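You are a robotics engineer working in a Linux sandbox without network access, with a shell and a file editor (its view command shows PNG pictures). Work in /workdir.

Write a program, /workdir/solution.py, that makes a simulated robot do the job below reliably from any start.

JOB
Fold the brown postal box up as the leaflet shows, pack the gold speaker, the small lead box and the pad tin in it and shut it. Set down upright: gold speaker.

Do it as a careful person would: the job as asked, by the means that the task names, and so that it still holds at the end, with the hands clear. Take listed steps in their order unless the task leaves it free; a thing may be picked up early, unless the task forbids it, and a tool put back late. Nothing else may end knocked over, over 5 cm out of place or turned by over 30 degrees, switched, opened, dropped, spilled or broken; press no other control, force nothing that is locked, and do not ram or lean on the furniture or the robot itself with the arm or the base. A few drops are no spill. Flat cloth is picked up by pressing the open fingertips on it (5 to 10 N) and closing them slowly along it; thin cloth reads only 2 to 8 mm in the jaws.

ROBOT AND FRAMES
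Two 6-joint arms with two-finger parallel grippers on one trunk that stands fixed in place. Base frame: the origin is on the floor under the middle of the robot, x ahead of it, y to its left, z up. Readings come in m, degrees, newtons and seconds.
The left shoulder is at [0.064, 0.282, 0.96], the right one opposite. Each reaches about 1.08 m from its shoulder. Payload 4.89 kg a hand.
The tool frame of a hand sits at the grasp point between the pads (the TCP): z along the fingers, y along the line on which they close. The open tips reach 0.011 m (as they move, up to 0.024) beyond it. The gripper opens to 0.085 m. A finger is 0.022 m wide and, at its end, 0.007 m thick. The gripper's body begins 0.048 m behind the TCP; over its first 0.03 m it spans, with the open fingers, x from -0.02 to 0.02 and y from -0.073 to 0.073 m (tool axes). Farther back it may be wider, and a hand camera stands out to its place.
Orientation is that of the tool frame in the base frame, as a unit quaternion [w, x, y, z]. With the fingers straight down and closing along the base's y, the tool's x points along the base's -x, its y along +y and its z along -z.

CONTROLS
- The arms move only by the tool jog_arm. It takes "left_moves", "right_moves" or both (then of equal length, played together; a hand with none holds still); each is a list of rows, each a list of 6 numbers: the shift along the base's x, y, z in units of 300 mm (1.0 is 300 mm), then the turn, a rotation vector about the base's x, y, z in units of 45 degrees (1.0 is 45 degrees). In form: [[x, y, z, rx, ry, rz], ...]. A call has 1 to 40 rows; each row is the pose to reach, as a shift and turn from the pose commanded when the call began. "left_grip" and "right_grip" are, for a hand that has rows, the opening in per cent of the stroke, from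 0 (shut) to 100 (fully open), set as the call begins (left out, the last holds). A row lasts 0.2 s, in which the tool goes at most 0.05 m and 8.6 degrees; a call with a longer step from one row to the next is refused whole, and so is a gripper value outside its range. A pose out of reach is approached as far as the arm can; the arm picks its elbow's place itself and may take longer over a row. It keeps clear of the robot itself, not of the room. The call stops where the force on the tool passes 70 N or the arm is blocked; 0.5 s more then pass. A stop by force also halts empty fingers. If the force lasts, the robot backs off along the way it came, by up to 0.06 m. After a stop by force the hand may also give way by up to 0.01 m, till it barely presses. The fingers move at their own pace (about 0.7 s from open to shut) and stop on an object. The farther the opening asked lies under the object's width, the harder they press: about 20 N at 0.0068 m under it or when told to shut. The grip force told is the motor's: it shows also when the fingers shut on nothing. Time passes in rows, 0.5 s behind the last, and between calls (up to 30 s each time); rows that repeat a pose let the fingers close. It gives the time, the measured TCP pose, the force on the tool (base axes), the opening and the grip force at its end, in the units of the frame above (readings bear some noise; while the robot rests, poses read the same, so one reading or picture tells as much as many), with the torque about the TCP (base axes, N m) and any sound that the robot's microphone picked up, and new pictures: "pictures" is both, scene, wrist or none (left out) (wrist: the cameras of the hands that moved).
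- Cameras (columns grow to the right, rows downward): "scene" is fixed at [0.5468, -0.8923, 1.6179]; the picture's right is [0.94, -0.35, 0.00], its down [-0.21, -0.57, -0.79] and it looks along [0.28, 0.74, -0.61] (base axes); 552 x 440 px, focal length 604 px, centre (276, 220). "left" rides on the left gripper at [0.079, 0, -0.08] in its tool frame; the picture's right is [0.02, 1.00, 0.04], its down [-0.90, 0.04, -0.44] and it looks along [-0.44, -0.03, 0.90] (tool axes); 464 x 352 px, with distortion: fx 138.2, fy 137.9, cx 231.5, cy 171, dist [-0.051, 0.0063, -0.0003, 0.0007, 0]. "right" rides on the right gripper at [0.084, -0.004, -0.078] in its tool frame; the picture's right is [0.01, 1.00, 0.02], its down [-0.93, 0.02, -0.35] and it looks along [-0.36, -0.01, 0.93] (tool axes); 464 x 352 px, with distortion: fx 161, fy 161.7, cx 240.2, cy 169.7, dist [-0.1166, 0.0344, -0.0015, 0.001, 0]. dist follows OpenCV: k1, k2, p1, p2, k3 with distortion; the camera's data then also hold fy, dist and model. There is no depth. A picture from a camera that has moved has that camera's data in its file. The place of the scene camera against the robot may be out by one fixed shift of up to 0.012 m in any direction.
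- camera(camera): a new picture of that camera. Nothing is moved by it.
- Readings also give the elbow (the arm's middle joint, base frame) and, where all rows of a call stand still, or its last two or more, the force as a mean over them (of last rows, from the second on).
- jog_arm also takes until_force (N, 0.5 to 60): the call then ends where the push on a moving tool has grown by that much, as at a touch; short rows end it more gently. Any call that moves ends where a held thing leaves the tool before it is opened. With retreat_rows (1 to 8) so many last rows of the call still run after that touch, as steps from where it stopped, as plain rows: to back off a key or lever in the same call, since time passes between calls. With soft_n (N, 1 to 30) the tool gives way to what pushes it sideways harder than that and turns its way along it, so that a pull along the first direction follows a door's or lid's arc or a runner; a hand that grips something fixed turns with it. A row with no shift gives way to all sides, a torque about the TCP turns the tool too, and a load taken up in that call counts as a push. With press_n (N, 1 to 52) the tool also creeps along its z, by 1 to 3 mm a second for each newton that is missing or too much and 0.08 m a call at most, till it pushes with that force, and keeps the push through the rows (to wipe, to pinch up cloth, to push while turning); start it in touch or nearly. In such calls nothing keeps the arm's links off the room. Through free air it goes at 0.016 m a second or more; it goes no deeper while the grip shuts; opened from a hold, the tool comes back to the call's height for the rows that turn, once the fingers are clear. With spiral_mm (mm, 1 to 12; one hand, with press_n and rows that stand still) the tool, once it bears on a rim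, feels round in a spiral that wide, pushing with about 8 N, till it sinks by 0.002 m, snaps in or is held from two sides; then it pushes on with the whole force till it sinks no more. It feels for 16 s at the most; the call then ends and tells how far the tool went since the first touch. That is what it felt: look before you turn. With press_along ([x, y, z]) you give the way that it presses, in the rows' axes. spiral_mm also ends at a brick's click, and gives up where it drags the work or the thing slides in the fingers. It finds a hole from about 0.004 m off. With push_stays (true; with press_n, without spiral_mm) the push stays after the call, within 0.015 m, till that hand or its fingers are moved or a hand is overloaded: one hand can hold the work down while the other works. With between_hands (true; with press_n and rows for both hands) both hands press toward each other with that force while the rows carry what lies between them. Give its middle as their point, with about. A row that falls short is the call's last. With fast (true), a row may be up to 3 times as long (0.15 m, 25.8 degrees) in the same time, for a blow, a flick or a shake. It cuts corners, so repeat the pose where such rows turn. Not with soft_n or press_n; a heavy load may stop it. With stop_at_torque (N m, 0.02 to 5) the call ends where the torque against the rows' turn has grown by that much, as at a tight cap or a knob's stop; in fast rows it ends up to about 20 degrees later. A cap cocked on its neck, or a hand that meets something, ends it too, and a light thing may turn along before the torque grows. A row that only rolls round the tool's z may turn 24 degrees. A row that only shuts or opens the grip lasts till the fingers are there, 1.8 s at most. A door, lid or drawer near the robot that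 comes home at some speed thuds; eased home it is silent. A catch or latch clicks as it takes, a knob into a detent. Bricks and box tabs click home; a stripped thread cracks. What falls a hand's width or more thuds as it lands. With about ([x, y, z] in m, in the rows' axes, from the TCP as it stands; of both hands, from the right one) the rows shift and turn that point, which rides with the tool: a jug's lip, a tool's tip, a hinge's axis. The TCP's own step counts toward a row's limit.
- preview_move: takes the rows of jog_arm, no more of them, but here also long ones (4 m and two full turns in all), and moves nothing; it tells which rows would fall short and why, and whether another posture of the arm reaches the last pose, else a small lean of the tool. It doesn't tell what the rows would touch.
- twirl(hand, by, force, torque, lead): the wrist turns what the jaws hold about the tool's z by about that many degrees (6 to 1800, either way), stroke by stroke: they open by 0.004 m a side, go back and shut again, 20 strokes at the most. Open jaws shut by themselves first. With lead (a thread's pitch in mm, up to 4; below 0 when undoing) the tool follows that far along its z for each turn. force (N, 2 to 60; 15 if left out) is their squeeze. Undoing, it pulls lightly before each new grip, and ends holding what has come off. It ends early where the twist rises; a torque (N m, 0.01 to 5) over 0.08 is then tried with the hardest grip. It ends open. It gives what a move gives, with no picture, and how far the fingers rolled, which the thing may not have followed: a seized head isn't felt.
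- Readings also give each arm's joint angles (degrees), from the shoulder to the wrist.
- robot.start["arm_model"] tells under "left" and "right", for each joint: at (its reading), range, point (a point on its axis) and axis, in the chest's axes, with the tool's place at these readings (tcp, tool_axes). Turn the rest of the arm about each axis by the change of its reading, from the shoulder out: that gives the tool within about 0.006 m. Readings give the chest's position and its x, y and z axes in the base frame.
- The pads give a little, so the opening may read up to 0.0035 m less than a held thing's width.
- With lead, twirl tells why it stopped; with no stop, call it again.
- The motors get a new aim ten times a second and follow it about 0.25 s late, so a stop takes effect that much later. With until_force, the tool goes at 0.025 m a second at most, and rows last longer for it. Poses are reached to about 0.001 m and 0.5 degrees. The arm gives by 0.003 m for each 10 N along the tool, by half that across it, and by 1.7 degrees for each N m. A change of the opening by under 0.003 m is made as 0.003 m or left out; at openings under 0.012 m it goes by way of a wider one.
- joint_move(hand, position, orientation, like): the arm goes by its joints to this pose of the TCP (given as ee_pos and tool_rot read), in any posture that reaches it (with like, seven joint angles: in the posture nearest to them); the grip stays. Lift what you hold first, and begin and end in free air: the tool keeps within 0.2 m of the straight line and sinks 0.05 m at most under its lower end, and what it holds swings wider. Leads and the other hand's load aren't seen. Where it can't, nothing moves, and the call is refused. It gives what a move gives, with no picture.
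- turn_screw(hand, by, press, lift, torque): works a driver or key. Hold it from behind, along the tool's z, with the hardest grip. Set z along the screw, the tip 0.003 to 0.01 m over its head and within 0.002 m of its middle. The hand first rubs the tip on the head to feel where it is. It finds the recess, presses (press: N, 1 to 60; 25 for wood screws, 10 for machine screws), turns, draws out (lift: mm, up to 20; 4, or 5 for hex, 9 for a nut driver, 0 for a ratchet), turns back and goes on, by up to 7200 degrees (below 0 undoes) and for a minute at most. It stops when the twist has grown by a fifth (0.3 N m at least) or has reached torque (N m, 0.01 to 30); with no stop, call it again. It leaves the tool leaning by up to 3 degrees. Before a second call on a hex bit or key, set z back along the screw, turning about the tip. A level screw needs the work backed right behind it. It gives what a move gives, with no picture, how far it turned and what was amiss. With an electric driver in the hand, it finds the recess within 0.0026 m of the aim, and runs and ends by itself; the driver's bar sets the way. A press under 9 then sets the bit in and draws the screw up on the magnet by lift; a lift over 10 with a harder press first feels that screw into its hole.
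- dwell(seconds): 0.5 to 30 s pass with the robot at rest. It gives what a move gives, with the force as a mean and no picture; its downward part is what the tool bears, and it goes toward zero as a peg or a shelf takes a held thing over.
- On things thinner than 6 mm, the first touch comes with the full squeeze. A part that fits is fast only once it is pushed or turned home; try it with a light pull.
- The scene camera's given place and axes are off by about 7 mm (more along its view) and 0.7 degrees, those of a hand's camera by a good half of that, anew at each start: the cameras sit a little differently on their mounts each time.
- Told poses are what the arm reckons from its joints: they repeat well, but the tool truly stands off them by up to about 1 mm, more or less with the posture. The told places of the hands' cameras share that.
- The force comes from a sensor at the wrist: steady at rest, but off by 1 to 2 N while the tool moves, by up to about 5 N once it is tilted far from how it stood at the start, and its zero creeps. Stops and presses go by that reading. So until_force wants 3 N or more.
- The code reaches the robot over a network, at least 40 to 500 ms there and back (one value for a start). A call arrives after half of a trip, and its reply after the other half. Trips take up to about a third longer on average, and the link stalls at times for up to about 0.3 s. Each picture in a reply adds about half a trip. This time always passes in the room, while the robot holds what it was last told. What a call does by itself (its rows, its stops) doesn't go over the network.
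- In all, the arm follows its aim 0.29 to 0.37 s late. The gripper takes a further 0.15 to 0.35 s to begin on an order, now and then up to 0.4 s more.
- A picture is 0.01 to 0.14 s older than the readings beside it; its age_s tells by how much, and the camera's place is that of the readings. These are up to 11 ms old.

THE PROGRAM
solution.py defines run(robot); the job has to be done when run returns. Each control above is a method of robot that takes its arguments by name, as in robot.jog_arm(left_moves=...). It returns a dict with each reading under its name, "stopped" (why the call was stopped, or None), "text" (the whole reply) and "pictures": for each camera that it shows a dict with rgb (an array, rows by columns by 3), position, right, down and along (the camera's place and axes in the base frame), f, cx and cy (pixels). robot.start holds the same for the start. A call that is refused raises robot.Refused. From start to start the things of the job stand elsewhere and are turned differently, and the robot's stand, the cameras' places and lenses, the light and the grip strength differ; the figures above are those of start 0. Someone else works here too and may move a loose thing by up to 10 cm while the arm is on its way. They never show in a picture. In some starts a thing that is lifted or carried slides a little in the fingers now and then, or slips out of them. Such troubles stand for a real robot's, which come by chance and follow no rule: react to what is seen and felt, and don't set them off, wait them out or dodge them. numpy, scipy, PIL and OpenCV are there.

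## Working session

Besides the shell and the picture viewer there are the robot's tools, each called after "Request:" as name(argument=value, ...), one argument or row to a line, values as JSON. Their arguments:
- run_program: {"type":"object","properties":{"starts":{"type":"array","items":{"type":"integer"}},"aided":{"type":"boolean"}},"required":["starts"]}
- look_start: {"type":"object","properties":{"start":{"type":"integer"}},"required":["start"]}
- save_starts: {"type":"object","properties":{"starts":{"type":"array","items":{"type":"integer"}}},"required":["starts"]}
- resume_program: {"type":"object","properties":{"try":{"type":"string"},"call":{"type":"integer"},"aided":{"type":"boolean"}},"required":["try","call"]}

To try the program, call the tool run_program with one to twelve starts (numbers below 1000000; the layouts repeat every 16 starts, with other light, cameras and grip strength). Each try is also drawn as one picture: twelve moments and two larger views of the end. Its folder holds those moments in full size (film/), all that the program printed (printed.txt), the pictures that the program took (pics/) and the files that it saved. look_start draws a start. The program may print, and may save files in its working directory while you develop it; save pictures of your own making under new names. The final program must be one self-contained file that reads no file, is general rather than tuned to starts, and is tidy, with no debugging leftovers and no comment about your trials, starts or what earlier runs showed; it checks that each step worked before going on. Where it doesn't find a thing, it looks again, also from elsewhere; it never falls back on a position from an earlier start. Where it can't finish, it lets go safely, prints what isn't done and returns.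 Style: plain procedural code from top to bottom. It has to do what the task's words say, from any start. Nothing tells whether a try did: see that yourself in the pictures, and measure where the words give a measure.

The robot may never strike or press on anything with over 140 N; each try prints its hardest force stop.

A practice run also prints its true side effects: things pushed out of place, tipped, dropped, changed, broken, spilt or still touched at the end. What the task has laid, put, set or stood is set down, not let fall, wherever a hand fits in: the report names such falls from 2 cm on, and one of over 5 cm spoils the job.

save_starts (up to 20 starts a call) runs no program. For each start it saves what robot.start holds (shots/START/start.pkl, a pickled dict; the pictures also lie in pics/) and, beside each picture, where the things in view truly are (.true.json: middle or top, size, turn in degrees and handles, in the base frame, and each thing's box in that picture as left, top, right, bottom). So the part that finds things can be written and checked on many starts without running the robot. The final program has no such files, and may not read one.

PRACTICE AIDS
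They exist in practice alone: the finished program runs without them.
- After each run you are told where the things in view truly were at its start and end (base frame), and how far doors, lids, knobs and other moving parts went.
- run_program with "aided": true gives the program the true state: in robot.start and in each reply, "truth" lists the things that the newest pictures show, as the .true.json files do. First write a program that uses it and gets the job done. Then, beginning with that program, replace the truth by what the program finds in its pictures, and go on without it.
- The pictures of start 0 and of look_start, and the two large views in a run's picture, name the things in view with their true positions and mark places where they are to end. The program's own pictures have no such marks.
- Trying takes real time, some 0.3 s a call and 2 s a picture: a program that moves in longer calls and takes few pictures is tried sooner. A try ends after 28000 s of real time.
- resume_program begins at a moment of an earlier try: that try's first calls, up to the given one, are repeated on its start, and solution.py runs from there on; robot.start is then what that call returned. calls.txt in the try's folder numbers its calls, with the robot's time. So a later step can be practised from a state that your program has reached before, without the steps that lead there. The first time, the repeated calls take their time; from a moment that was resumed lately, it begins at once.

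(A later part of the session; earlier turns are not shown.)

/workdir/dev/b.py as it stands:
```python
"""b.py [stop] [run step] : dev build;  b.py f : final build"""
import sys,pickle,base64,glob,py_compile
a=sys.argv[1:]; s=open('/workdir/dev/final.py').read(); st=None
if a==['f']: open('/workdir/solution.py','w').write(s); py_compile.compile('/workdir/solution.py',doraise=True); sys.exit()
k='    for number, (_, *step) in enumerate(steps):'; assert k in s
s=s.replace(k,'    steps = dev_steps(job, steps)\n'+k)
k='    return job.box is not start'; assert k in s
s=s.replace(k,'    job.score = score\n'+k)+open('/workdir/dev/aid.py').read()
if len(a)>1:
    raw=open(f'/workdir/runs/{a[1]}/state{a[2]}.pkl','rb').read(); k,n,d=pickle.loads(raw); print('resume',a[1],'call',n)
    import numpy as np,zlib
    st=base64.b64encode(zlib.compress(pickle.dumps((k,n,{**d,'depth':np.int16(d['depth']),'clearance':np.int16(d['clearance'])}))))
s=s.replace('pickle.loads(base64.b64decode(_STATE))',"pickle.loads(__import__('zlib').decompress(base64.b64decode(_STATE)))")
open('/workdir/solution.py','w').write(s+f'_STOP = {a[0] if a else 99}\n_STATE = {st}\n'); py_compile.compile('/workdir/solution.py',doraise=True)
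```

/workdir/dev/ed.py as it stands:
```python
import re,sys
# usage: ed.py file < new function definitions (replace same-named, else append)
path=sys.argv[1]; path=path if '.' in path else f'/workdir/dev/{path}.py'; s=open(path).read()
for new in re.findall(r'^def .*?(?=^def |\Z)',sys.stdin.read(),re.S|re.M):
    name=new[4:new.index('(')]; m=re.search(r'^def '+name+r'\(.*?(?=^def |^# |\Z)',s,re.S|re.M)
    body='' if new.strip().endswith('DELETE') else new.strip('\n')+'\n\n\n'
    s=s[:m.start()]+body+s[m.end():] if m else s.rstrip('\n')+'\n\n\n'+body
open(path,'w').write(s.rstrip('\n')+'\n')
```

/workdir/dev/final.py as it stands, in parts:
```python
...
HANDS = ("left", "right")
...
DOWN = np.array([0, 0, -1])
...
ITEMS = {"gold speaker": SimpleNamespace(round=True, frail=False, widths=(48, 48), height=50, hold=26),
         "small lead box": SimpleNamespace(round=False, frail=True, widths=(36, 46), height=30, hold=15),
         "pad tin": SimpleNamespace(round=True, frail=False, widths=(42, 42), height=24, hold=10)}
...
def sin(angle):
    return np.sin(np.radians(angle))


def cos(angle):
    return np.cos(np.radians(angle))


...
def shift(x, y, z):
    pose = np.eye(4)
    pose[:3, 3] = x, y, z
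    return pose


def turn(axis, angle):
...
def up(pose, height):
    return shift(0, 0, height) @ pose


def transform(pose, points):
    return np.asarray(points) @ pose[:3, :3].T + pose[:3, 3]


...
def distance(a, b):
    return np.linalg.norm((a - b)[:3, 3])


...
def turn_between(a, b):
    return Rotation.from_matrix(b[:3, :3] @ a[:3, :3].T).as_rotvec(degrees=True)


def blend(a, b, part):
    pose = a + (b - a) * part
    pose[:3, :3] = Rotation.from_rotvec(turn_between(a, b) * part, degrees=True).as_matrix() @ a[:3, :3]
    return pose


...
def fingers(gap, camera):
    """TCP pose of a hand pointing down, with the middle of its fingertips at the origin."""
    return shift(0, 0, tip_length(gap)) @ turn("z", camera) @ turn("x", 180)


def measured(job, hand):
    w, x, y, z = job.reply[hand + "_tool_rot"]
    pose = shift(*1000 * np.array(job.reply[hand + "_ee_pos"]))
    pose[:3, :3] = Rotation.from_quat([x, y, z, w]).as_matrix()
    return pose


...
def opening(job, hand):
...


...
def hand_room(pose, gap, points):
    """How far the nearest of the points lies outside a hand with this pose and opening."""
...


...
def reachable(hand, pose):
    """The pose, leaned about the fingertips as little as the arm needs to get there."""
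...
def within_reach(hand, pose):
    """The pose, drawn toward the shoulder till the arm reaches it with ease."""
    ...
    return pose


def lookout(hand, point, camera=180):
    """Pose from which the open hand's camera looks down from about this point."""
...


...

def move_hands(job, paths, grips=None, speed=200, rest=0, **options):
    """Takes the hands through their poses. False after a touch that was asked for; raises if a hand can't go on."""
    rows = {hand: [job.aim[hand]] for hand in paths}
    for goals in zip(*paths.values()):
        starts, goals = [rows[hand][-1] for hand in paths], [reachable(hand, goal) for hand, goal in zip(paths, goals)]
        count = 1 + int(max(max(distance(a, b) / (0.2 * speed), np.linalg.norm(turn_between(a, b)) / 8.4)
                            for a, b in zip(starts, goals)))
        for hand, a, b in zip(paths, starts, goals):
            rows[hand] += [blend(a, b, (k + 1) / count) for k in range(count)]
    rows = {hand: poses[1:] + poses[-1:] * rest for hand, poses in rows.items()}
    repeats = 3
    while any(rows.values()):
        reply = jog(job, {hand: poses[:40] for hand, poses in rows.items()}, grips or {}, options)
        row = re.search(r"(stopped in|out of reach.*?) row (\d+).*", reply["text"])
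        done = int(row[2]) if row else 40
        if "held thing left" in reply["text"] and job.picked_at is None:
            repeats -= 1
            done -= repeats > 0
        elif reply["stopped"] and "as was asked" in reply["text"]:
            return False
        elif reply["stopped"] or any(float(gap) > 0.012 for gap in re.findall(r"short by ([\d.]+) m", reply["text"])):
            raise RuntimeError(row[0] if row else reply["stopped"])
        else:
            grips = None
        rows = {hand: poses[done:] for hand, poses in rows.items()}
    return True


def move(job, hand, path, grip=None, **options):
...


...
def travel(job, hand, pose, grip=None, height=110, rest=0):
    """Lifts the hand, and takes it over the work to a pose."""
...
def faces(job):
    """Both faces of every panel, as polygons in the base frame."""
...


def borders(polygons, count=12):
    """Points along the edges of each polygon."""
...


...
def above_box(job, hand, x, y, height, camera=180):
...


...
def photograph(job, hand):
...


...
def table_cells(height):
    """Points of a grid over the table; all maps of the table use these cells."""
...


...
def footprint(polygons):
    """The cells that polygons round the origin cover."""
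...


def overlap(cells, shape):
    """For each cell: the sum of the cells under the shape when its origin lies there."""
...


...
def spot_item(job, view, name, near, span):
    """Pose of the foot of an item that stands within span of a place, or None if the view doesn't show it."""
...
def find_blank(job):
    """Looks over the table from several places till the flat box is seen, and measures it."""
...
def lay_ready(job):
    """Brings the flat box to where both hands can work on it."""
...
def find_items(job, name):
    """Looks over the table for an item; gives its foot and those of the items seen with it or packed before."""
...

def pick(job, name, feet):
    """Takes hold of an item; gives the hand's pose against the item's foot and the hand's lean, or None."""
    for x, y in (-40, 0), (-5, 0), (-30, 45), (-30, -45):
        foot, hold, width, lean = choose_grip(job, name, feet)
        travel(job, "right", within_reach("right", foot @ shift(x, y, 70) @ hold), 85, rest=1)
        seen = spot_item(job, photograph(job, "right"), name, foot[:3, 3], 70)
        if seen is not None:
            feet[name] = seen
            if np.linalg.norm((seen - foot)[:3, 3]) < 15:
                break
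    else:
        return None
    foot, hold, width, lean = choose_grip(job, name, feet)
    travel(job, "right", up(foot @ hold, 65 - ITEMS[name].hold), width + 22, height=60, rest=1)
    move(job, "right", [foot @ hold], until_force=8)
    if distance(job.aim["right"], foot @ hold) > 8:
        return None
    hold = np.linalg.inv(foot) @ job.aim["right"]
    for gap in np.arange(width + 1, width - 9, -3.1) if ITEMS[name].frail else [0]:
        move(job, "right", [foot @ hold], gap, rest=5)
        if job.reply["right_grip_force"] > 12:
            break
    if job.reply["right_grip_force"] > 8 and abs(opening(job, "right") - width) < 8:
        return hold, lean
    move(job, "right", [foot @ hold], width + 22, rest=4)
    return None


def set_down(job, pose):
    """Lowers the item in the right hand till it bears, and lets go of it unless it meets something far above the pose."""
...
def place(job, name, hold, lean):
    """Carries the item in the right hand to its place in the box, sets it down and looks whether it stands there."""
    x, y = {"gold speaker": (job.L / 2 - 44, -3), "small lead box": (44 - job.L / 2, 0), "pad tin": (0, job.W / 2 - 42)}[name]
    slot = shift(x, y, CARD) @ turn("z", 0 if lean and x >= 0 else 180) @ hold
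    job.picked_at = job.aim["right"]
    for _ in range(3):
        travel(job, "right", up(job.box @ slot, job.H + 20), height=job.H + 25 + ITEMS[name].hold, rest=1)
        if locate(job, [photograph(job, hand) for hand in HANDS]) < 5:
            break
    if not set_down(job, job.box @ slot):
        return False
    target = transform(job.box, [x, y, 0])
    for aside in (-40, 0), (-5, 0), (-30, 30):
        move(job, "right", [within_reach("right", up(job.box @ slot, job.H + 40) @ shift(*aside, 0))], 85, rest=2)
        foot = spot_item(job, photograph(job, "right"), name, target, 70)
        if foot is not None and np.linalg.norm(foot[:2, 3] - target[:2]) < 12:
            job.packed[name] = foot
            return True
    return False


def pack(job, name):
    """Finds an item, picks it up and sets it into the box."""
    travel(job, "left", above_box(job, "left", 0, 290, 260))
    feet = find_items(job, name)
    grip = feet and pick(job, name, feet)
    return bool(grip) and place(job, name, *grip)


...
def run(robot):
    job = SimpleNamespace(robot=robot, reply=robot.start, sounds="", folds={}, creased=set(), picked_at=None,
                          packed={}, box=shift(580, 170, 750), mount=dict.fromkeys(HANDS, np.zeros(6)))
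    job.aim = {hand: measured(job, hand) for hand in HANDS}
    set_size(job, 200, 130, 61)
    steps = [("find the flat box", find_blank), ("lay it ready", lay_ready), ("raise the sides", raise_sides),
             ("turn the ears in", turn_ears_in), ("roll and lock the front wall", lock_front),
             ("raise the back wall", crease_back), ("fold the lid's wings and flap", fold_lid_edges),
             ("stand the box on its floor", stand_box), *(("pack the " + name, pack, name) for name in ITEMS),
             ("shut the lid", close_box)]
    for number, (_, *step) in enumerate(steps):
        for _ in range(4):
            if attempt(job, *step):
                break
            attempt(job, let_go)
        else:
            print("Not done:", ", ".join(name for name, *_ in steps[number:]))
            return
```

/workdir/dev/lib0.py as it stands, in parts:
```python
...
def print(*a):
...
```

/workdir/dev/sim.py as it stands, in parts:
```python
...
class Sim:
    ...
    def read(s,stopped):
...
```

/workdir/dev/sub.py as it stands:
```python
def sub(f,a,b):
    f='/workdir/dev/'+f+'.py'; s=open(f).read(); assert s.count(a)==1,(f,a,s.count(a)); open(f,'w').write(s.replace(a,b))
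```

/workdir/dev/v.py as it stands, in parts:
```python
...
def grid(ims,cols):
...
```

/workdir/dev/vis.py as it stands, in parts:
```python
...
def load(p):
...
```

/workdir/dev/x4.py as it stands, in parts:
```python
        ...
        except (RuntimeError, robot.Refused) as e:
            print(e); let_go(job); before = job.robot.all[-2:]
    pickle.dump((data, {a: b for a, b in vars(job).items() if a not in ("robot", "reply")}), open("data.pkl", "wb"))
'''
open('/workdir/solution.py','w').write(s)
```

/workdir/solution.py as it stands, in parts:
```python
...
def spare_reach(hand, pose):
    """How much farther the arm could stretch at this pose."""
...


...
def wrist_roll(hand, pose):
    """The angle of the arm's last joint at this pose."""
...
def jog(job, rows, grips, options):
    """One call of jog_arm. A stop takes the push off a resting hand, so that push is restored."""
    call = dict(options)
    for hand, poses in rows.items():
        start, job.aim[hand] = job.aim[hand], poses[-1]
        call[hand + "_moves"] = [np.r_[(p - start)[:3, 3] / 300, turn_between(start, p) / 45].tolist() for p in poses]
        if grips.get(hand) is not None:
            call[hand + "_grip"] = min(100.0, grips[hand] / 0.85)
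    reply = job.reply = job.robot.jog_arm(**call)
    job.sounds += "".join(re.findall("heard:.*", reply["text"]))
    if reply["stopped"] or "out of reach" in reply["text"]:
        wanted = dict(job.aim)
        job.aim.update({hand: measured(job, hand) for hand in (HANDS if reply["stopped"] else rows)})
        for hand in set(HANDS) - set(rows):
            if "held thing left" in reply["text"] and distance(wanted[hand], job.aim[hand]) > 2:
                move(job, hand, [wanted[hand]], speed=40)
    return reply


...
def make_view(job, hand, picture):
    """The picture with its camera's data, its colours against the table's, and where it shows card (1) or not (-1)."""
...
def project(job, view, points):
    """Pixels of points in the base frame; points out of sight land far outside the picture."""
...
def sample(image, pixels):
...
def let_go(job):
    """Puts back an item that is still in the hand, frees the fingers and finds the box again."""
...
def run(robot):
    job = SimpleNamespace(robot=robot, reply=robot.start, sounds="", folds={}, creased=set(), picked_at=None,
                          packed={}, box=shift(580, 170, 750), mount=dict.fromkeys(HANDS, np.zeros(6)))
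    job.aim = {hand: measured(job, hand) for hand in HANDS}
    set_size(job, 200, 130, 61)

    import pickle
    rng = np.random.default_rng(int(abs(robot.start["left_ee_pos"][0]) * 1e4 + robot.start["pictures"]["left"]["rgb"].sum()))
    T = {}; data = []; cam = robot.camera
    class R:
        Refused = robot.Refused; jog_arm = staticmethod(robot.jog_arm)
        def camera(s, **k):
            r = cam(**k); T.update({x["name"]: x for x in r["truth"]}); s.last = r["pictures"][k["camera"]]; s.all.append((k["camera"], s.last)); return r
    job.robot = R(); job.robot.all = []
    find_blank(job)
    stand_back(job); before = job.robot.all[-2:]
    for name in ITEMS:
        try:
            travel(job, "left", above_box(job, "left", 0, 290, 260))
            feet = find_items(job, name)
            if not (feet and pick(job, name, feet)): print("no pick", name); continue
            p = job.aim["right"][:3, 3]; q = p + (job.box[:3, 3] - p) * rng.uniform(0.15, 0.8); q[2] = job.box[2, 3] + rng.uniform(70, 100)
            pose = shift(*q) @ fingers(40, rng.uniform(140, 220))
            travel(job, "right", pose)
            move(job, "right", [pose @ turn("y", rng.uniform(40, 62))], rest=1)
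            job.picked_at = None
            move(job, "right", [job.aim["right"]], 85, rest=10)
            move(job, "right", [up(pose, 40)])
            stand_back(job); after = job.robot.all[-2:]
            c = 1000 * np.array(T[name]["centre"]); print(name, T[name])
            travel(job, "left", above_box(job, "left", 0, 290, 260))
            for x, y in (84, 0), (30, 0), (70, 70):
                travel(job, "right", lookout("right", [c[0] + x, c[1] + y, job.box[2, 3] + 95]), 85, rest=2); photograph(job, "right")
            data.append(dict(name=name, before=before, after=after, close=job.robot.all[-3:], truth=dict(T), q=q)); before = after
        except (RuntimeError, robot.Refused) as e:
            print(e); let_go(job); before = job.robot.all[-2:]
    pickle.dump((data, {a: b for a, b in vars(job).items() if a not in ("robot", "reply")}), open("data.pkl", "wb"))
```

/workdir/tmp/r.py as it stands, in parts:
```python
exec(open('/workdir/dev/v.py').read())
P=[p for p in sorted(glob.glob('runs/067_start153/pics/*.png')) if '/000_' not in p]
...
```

```bash
cd /workdir && grep -h -B1 -A1 "reach" runs/0[4-6]*/log.txt | grep -v '^--' | cut -c1-260 | tail -50
```

```text
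46 push_over 84.0 L r [6,-4,29]
164 jog 347.7 l [1,0,30] R [-1,0,13] e[1,2,7] o33.6g2
165 jog 349.2 l [1,0,30] R [0,-1,18] e[1,0,13] o28.3g8 right hand out of reach, approached as far as the arm can: row 1 (row 1: joint 3 at its end (1 is at the shoulder); short by 0.003 m and 3.0 degrees)
166 jog 352.0 L [-1,-1,4] R o44.1
167 jog 353.6 L e[0,0,-22] R e[-3,-2,-38] right hand out of reach, approached as far as the arm can: row 4 (row 4: joint 3 at its end (1 is at the shoulder); short by 0.013 m and 0.0 degrees)
== 4 roll and lock the front wall call 167 AGAIN
173 jog 362.4 L [4,0,28] e[3,1,13]
174 jog 363.3 l [3,0,29] R e[-1,-1,-18] right hand out of reach, approached as far as the arm can: row 1 (row 1: joint 3 at its end (1 is at the shoulder); short by 0.02 m and 0.0 degrees)
175 jog 366.1 L R o58.8
255 jog 509.0 R o0.0
256 jog 510.9 R e[-13,-12,45] right hand out of reach, approached as far as the arm can: row 6 (row 6: joint 3 at its end (1 is at the shoulder); short by 0.01 m and 0.0 degrees)
257 jog 511.7 R e[-12,-11,43] right hand out of reach, approached as far as the arm can: row 1 (row 1: joint 3 at its end (1 is at the shoulder); short by 0.015 m and 0.0 degrees)
258 jog 513.3 L o85.3 R
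259 jog 514.6 L R e[-1,-2,-10] right hand out of reach, approached as far as the arm can: row 3 (row 3: joint 3 at its end (1 is at the shoulder); short by 0.01 m and 0.0 degrees)
260 jog 518.0 L o85.3 R o84.7
266 jog 528.8 R o0.0
267 jog 530.4 R e[-17,-10,50] right hand out of reach, approached as far as the arm can: row 5 (row 5: joint 3 at its end (1 is at the shoulder); short by 0.006 m and 0.0 degrees)
268 jog 531.4 R e[-15,-10,47] right hand out of reach, approached as far as the arm can: row 1 (row 1: joint 3 at its end (1 is at the shoulder); short by 0.012 m and 1.0 degrees)
269 jog 532.2 R e[-14,-10,44] right hand out of reach, approached as far as the arm can: row 1 (row 1: joint 3 at its end (1 is at the shoulder); short by 0.016 m and 0.0 degrees)
270 jog 533.8 L o85.3 R
271 jog 535.0 L R e[-2,-1,-10] right hand out of reach, approached as far as the arm can: row 3 (row 3: joint 3 at its end (1 is at the shoulder); short by 0.01 m and 0.0 degrees)
272 jog 538.5 L o85.3 R o85.3
197 jog 424.4 R
198 jog 426.7 R e[-2,-32,102] o0.0 right hand out of reach, approached as far as the arm can: row 8 (row 8: joint 3 at its end (1 is at the shoulder); short by 0.032 m and 5.0 degrees)
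199 jog 428.5 L o85.1 R
206 jog 440.7 R
207 jog 442.7 R e[0,-12,103] o0.0 right hand out of reach, approached as far as the arm can: row 6 (row 6: joint 3 at its end (1 is at the shoulder); short by 0.012 m and 3.0 degrees)
208 jog 444.1 R
209 jog 445.4 R e[-22,-24,62] right hand out of reach, approached as far as the arm can: row 3 (row 3: joint 3 at its end (1 is at the shoulder); short by 0.007 m and 0.0 degrees)
210 jog 446.4 R e[-22,-23,61] right hand out of reach, approached as far as the arm can: row 1 (row 1: joint 3 at its end (1 is at the shoulder); short by 0.014 m and 0.0 degrees)
211 jog 448.1 L o85.1 R
# spot_item pad tin [2. 0.] -27
252 travel 620.5 R e[-2,-2,20] o85.3 right hand out of reach, approached as far as the arm can: row 22 (row 22: joint 6 at its end (1 is at the shoulder); short by 0.003 m and 4.0 degrees)
253 travel 621.7 R e[-2,-3,17] right hand out of reach, approached as far as the arm can: row 1 (row 1: joint 6 at its end (1 is at the shoulder); short by 0.017 m and 4.0 degrees)
254 let_go 623.7 L o85.3 R o85.3
# spot_item pad tin [2. 0.] -27
262 travel 643.2 R e[-2,-2,21] o85.3 right hand out of reach, approached as far as the arm can: row 22 (row 22: joint 6 at its end (1 is at the shoulder); short by 0.003 m and 4.0 degrees)
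263 travel 644.4 R e[-2,-3,17] right hand out of reach, approached as far as the arm can: row 1 (row 1: joint 6 at its end (1 is at the shoulder); short by 0.018 m and 4.0 degrees)
264 let_go 646.4 L o85.3 R o85.3
# spot_item pad tin [2. 0.] -27
272 travel 666.2 R e[-2,-1,21] o85.3 right hand out of reach, approached as far as the arm can: row 22 (row 22: joint 6 at its end (1 is at the shoulder); short by 0.003 m and 4.0 degrees)
273 travel 667.5 R e[-2,-2,17] right hand out of reach, approached as far as the arm can: row 1 (row 1: joint 6 at its end (1 is at the shoulder); short by 0.017 m and 4.0 degrees)
274 let_go 669.5 L o85.3 R o85.3
# spot_item pad tin [2. 0.] -27
282 travel 689.1 R e[-3,-2,21] o85.3 right hand out of reach, approached as far as the arm can: row 22 (row 22: joint 6 at its end (1 is at the shoulder); short by 0.004 m and 4.0 degrees)
283 travel 690.3 R e[-3,-3,17] right hand out of reach, approached as far as the arm can: row 1 (row 1: joint 6 at its end (1 is at the shoulder); short by 0.018 m and 4.0 degrees)
284 let_go 692.3 L o85.3 R o85.3
323 let_go 756.8 L e[0,2,1] o85.3 R [0,5,1] e[0,2,-3]
324 stand_back 758.3 L e[0,2,1] R [0,5,0] e[-2,1,-14] right hand out of reach, approached as far as the arm can: row 3 (row 3: joint 3 at its end (1 is at the shoulder); short by 0.011 m and 0.0 degrees)
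325 stand_back 763.2 L o85.3 R o85.3
```

```bash
cd /workdir && python3 dev/x4.py && python3 - <<'E'
s=open('/workdir/solution.py').read()
s=s.replace('''        wanted = dict(job.aim)
''','''        wanted = dict(job.aim); print(re.findall(".*out of reach.*", reply["text"]), reply["right_joint angles"], [(round(spare_reach("right", p)), round(wrist_roll("right", p)), round(np.degrees(np.arccos(-p[2, 2].clip(-1,1))))) for p in rows.get("right", [])])
''').replace("print(e); let_go(job); before = job.robot.all[-2:]","return")
open('/workdir/solution.py','w').write(s)
E
cat > tmp/d.py <<'E'
exec(open('/workdir/dev/v.py').read())
ims=[]
for f in sorted(glob.glob('runs/067*/data.pkl')):
    data,j=pickle.load(open(f,'rb')); job=SimpleNamespace(**j)
    for d in data:
        t=d['truth'][d['name']]
        if t['tilt']<5: continue
        for h,p in d['close'][:2]:
            v=make_view(job,h,p); c=1000*np.array(t['centre']); x,y=np.mgrid[-100:100,-100:100]*.6
            im=np.uint8(sample(v.image,project(job,v,np.dstack([x+c[0],y+c[1],0*x+c[2]])))[...,::-1]).copy(); cv2.putText(im,f[14:17]+' %d'%t['tilt'],(3,14),0,.45,(0,0,255)); ims.append(im)
grid(ims,6)
E
python3 tmp/d.py
```

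```text
(no output)
```

Request:
run_program(
  starts=[153],
  aided=true,
)

```text
start 153: the program ran to its end; ended at 56 s after 36 calls; force stops 0; side effects: order speaker is still touched; picture: runs/068_start153/film.png
truly, at the start (base frame, m): brown postal box middle [0.786, 0.164, 0.739], turned -10.0 degrees; gold speaker middle [0.879, -0.179, 0.767], turned -98.0 degrees; brown postal box inside top [0.786, 0.166, 0.741], turned -10.0 degrees; small lead box middle [0.933, -0.116, 0.757], turned -118.0 degrees; pad tin middle [0.983, -0.054, 0.753], turned 111.0 degrees; brown postal box left back ear middle [0.676, 0.276, 0.739], turned to 0.0 degrees (shut 90.0, open 0.0); spray bottle middle [0.828, -0.432, 0.873], turned -143.0 degrees; brown postal box left side middle [0.66, 0.186, 0.739], turned to -0.0 degrees (shut 90.0, open 0.0); brown postal box back wall middle [0.802, 0.258, 0.739], turned to -0.0 degrees (shut 90.0, open 0.0); brown postal box left lid wing middle [0.704, 0.369, 0.739], turned to 0.0 degrees (shut 90.0, open 0.0); brown postal box left front ear middle [0.645, 0.095, 0.739], turned to -0.0 degrees (shut 90.0, open 0.0); brown postal box lid middle [0.817, 0.347, 0.739], turned to -0.0 degrees (shut 90.0, open 0.0); brown postal box front wall middle [0.77, 0.071, 0.739], turned to -0.0 degrees (shut 90.0, open 0.0); brown postal box wall top middle [0.765, 0.038, 0.739], turned to 0.0 degrees (shut 90.0, open 0.0); brown postal box inner wall middle [0.759, 0.007, 0.739], turned to 0.0 degrees (shut 90.0, open 0.0); brown postal box lid flap middle [0.831, 0.431, 0.739], turned to -0.0 degrees (shut 90.0, open 0.0)
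truly, at the end (base frame, m): brown postal box middle [0.786, 0.164, 0.739], turned -10.0 degrees; gold speaker middle [0.809, 0.065, 0.832], turned -138.0 degrees; brown postal box inside top [0.787, 0.166, 0.741], turned -10.0 degrees; small lead box middle [0.933, -0.117, 0.757], turned -118.0 degrees; pad tin middle [0.983, -0.054, 0.753], turned 111.0 degrees; brown postal box front wall middle [0.77, 0.071, 0.739], turned to 0.0 degrees (shut 90.0, open 0.0); brown postal box wall top middle [0.765, 0.038, 0.739], turned to -0.0 degrees (shut 90.0, open 0.0); brown postal box inner wall middle [0.759, 0.007, 0.739], turned to -0.0 degrees (shut 90.0, open 0.0); brown postal box right front ear middle [0.896, 0.052, 0.739], turned to 0.0 degrees (shut 90.0, open 0.0); brown postal box right side middle [0.912, 0.143, 0.739], turned to 0.0 degrees (shut 90.0, open 0.0); brown postal box left front ear middle [0.645, 0.095, 0.739], turned to 0.0 degrees (shut 90.0, open 0.0); brown postal box left side middle [0.66, 0.186, 0.739], turned to 0.0 degrees (shut 90.0, open 0.0); brown postal box back wall middle [0.802, 0.258, 0.739], turned to 0.0 degrees (shut 90.0, open 0.0); brown postal box right back ear middle [0.927, 0.233, 0.739], turned to 0.0 degrees (shut 90.0, open 0.0); order tray middle [0.939, -0.141, 0.744], turned 142.0 degrees; brown postal box lid flap middle [0.831, 0.431, 0.739], turned to -0.0 degrees (shut 90.0, open 0.0)
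truly, parts that move: brown postal box left back ear turns from 90 (shut) to 0 (open) degrees: 0 at the start, 0 to 0 on the way, 0 at the end; brown postal box left side turns from 90 (shut) to 0 (open) degrees: -0 at the start, -0 to -0 on the way, 0 at the end; brown postal box back wall turns from 90 (shut) to 0 (open) degrees: -0 at the start, -0 to -0 on the way, 0 at the end; brown postal box left lid wing turns from 90 (shut) to 0 (open) degrees: 0 at the start, 0 to 0 on the way, 0 at the end; brown postal box left front ear turns from 90 (shut) to 0 (open) degrees: -0 at the start, -0 to -0 on the way, 0 at the end; brown postal box lid turns from 90 (shut) to 0 (open) degrees: -0 at the start, -0 to -0 on the way, -0 at the end; brown postal box front wall turns from 90 (shut) to 0 (open) degrees: -0 at the start, -0 to -0 on the way, 0 at the end; brown postal box wall top turns from 90 (shut) to 0 (open) degrees: 0 at the start, 0 to 0 on the way, -0 at the end
['right hand out of reach, approached as far as the arm can: row 2 (row 2: joint 3 at its end (1 is at the shoulder); short by 0.001 m and 5.0 degrees)'] [21.9, 79.2, 0.0, 1.6, 74.7, 81.9, 51.2] [(3, -52, 8), (-11, -51, 15), (-26, -49, 23), (-40, -48, 31), (-53, -47, 39), (-65, -46, 46), (-65, -46, 46)]
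```

View /workdir/tmp/a.png

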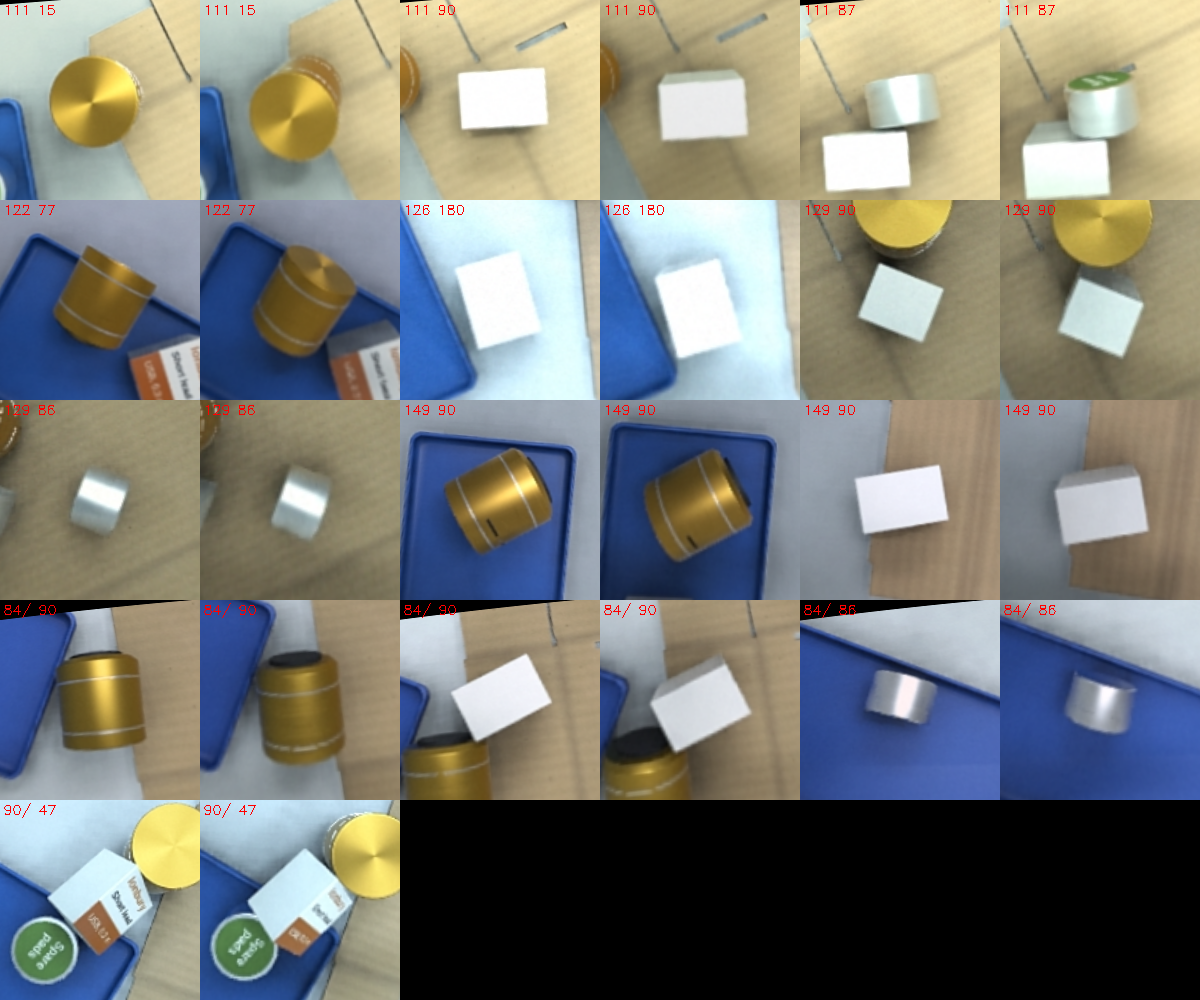

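```bash
cd /workdir && grep -c "out of reach" runs/06[03]*/log.txt | grep -v ':0'; grep -h -B0 "held thing" runs/051_start{86,93}/log.txt | grep -v "fold_ear\|raise_back" | cut -c1-120; grep -h "AGAIN" runs/051_start{86,93}/log.txt
python3 dev/ed.py final <<'E'
def jog(job, rows, grips, options):
    """One call of jog_arm. A stop takes the push off a resting hand, so that push is restored."""
    call = dict(options)
    for hand, poses in rows.items():
        start = job.aim[hand]
        call[hand + "_moves"] = [np.r_[(p - start)[:3, 3] / 300, turn_between(start, p) / 45].tolist() for p in poses]
        if grips.get(hand) is not None:
            call[hand + "_grip"] = min(100.0, grips[hand] / 0.85)
    reply = job.reply = job.robot.jog_arm(**call)
    job.aim.update({hand: poses[-1] for hand, poses in rows.items()})
    job.sounds += "".join(re.findall("heard:.*", reply["text"]))
    if reply["stopped"] or "out of reach" in reply["text"]:
        wanted = dict(job.aim)
        job.aim.update({hand: measured(job, hand) for hand in (HANDS if reply["stopped"] else rows)})
        for hand in set(HANDS) - set(rows):
            if "held thing left" in reply["text"] and distance(wanted[hand], job.aim[hand]) > 2:
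                move(job, hand, [wanted[hand]], speed=40)
    return reply


def move_hands(job, paths, grips=None, speed=200, rest=0, **options):
    """Takes the hands through their poses. False after a touch that was asked for; raises if a hand can't go on."""
    goals = {hand: [reachable(hand, pose) for pose in path] for hand, path in paths.items()}
    rows = make_rows(job, {hand: poses + poses[-1:] * rest for hand, poses in goals.items()}, speed)
    cuts = 0
    while any(rows.values()):
        reply = jog(job, {hand: poses[:40] for hand, poses in rows.items()}, grips or {}, options)
        row = re.search(r"(stopped in|out of reach.*?) row (\d+).*", reply["text"])
        short = max(map(float, re.findall(r"short by ([\d.]+) m", reply["text"])), default=0)
        done, cuts = (int(row[2]), cuts + 1) if row else (40, cuts)
        if "held thing left" in reply["text"] and job.picked_at is None and cuts < 12:
            done -= cuts < 3
        elif reply["stopped"] and "as was asked" in reply["text"]:
            return False
        elif reply["stopped"] or short > 0.012 or cuts >= 12:
            raise RuntimeError(row[0] if row else reply["stopped"])
        else:
            grips = None
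        rows = make_rows(job, {hand: poses[done:] for hand, poses in rows.items()}, speed)
    return True


def choose_grip(job, name, item, feet):
    """The grip on an item that is within reach and keeps the hand off the box and the others: foot, hold, width and lean."""
    rims = [transform(feet[other], [[26 * cos(a), 26 * sin(a), ITEMS[other].height] for a in range(0, 360, 20)])
            for other in feet if other != name]
    obstacles = np.vstack([rim + depth * DOWN for rim in rims + borders(faces(job)) for depth in (0, 20, 40)])
    options = []
    for angle, askew, lean in product(range(0, 360, 90), range(-40, 50, 10) if item.round else (-10, 0, 10), (0, 8, 16, 24)):
        foot, width = feet[name] @ turn("z", angle + askew), item.widths[angle % 180 == 0]
        hold = shift(0, 0, item.hold + 8 + 9 * sin(lean)) @ turn("y", -lean) @ shift(0, 0, -8) @ fingers(width, 0)
        room, roll = hand_room(foot @ hold, width + 22, obstacles), abs(wrist_roll("right", foot @ hold))
        score = (min(20, room) + 3 * min(4, room) + 3 * min(15, spare_reach("right", up(foot @ hold, 70))) - 0.2 * lean
                 - 0.3 * width - 0.02 * roll - 10 * max(0, roll - 164) - 3 * abs(askew) * (not item.round))
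        options.append((score, foot, hold, width, lean))
    return max(options, key=lambda option: option[0])[1:]


def pick(job, name, feet):
    """Takes hold of an item; gives the hand's pose against the item's foot and the hand's lean, or None."""
    for x, y in (-40, 0), (-5, 0), (-30, 45), (-30, -45):
        foot, hold, width, lean = choose_grip(job, name, ITEMS[name], feet)
        travel(job, "right", within_reach("right", foot @ shift(x, y, 70) @ hold), 85, rest=1)
        seen = spot_item(job, photograph(job, "right"), name, foot[:3, 3], 70)
        if seen is not None:
            feet[name] = seen
            if distance(seen, foot) < 15:
                break
    else:
        return None
    foot, hold, width, lean = choose_grip(job, name, ITEMS[name], feet)
    return (np.linalg.inv(foot) @ job.aim["right"], lean) if take(job, ITEMS[name], foot @ hold, width) else None
E
python3 - <<'E'
import sys; sys.path.insert(0,'dev')
from sub import sub
sub('final','''def move_hands(job, paths''','''def make_rows(job, paths, speed):
    """The paths of the hands, cut into steps that are short enough for rows at this speed."""
    rows, starts = {hand: [] for hand in paths}, [job.aim[hand] for hand in paths]
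    for goals in zip(*paths.values()):
        count = 1 + int(max(max(distance(a, b) / (0.2 * speed), np.linalg.norm(turn_between(a, b)) / 8.4)
                            for a, b in zip(starts, goals)))
        for hand, a, b in zip(paths, starts, goals):
            rows[hand] += [blend(a, b, (k + 1) / count) for k in range(count)]
        starts = goals
    return rows


def move_hands(job, paths''')
sub('final','''def pick(job, name, feet):''','''def take(job, item, pose, width):
    """Lowers the right hand round an item and shuts it, gently if the item is frail; tells whether it holds it."""
    travel(job, "right", up(pose, 65 - item.hold), width + 22, height=60, rest=1)
    move(job, "right", [pose], until_force=8)
    if distance(job.aim["right"], pose) > 8:
        return False
    for gap in np.arange(width + 1, width - 9, -3.1) if item.frail else [0]:
        move(job, "right", [job.aim["right"]], gap, rest=5)
        if job.reply["right_grip_force"] > 12:
            break
    if job.reply["right_grip_force"] > 8 and abs(opening(job, "right") - width) < 8:
        job.picked_at = job.aim["right"]
        return True
    move(job, "right", [job.aim["right"]], width + 22, rest=4)
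    return False


def pick(job, name, feet):''')
sub('final','''@ hold
    job.picked_at = job.aim["right"]
''','''@ hold
''')
sub('final','''def pack(job, name):''','''def free_spot(job):
    """A place on the table beside the box, with room for a hand that leans toward the robot, which its x points to."""
    cells, beside = table_cells(job.box[2, 3]), transform(job.box, [0, -job.W / 2 - 90, 0])
    cost = overlap(np.maximum(0, 45 - job.clearance), footprint([np.array([[0, 0], [-120, 0]])])) + 10 * np.maximum(0, 35 - job.clearance)
    cost += np.linalg.norm(cells - beside, axis=-1) + 9999 * ((job.depth < 50) | (cells[..., 1] > beside[1]))
    return shift(*cells[np.unravel_index(cost.argmin(), cost.shape)]) @ turn("z", 180)


def quarter_turn(job, item, spot, size):
    """Takes the item on the spot from aslant and rolls the hand over, which turns the item's near end up."""
    def pose(height, lean, camera):
        return spot @ shift(0, 0, height / 2 + 1) @ turn("y", lean) @ shift(0, 0, -4) @ fingers(size[1], camera)
    if not take(job, item, pose(size[2], 46, 180), size[1]):
        return False
    travel(job, "right", up(pose(size[0], 41, 0), 25))
    return set_down(job, pose(size[0], 41, 0))


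def look_round(job, near):
    """Views of a place from three sides."""
    views = []
    for camera in 85, 205, 325:
        travel(job, "right", lookout("right", near + [25 * cos(camera), 25 * sin(camera), 90], camera), 85, rest=1)
        views.append(photograph(job, "right"))
    return views


def pack(job, name):''')
E
python3 dev/b.py f; python3 dev/lint.py
cat > dev/x5.py <<'E'
s=open('/workdir/dev/final.py').read()
s=s[:s.index('    steps = [("find the flat box"')]+'''
    import pickle
    T = {}; data = []; cam = robot.camera
    def log(*a): open("log.txt", "a").write(" ".join(map(str, a)) + "\\n")
    class R:
        Refused = robot.Refused
        def jog_arm(s, **k):
            r = robot.jog_arm(**k)
            if r["stopped"] or "reach" in r["text"] or "heard" in r["text"]: log("  ", r["time_s"], r["right_wrist_force"], [l[:130] for l in re.findall(".*(?:stopped|reach|heard).*", r["text"])])
            return r
        def camera(s, **k):
            r = cam(**k); T.update({x["name"]: x for x in r["truth"]}); s.last = r["pictures"][k["camera"]]; s.all.append((k["camera"], s.last)); return r
    job.robot = R(); job.robot.all = []
    find_blank(job); lay_ready(job)
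    for k, name in enumerate(ITEMS):
        try:
            travel(job, "left", above_box(job, "left", 0, 290, 260))
            feet = find_items(job, name); grip = feet and pick(job, name, feet)
            if not grip: log("no pick", name); continue
            spot = free_spot(job); item = ITEMS[name]; w = opening(job, "right")
            size = [*sorted(item.widths, key=lambda v: -abs(v - w)), item.height]; log(name, spot[:3, 3].round(), (spot - job.box)[:2, 3].round(), size)
            travel(job, "right", up(spot @ grip[0], 25)); set_down(job, spot @ grip[0])
            for n in range(4):
                ok = quarter_turn(job, item, spot, size); size = size[::-1]
                look_round(job, spot[:3, 3] + [6, -8, 20]); t = T[name]
                log(n, ok, t["tilt"], t["yaw"], (1000 * np.array(t["centre"]) - spot[:3, 3]).round())
                data.append(dict(name=name, close=job.robot.all[-3:], truth=dict(T), near=spot[:3, 3] + [6, -8, 20]))
                if not ok: break
            feet = find_items(job, name); grip = feet and pick(job, name, feet); log("placed", bool(grip) and place(job, name, *grip))
        except (RuntimeError, robot.Refused) as e:
            log(e); let_go(job)
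    pickle.dump((data, {a: b for a, b in vars(job).items() if a not in ("robot", "reply")}), open("data.pkl", "wb"))
'''
open('/workdir/solution.py','w').write(s)
E
python3 dev/x5.py; python3 -m py_compile solution.py
```

```text
293 travel 618.7 R stopped in row 4 (right hand): the held thing left the tool; the commanded pose is now the measured o
--
--
137 roll_front 308.9 R [0,-2,1] e[-1,3,1] o21.2g6 stopped in row 1 (right hand): the held thing left the tool; the comma
--
265 travel 588.9 R e[-19,-116,5] heard: thud stopped in row 13 (right hand): the held thing left the tool; the commanded
== 9 pack the small lead box call 283 AGAIN
== 9 pack the small lead box call 298 AGAIN
== 7 stand the box on its floor call 241 AGAIN
== 8 pack the gold speaker call 270 AGAIN
unused: ['free_spot', 'quarter_turn', 'look_round', 'run']
```

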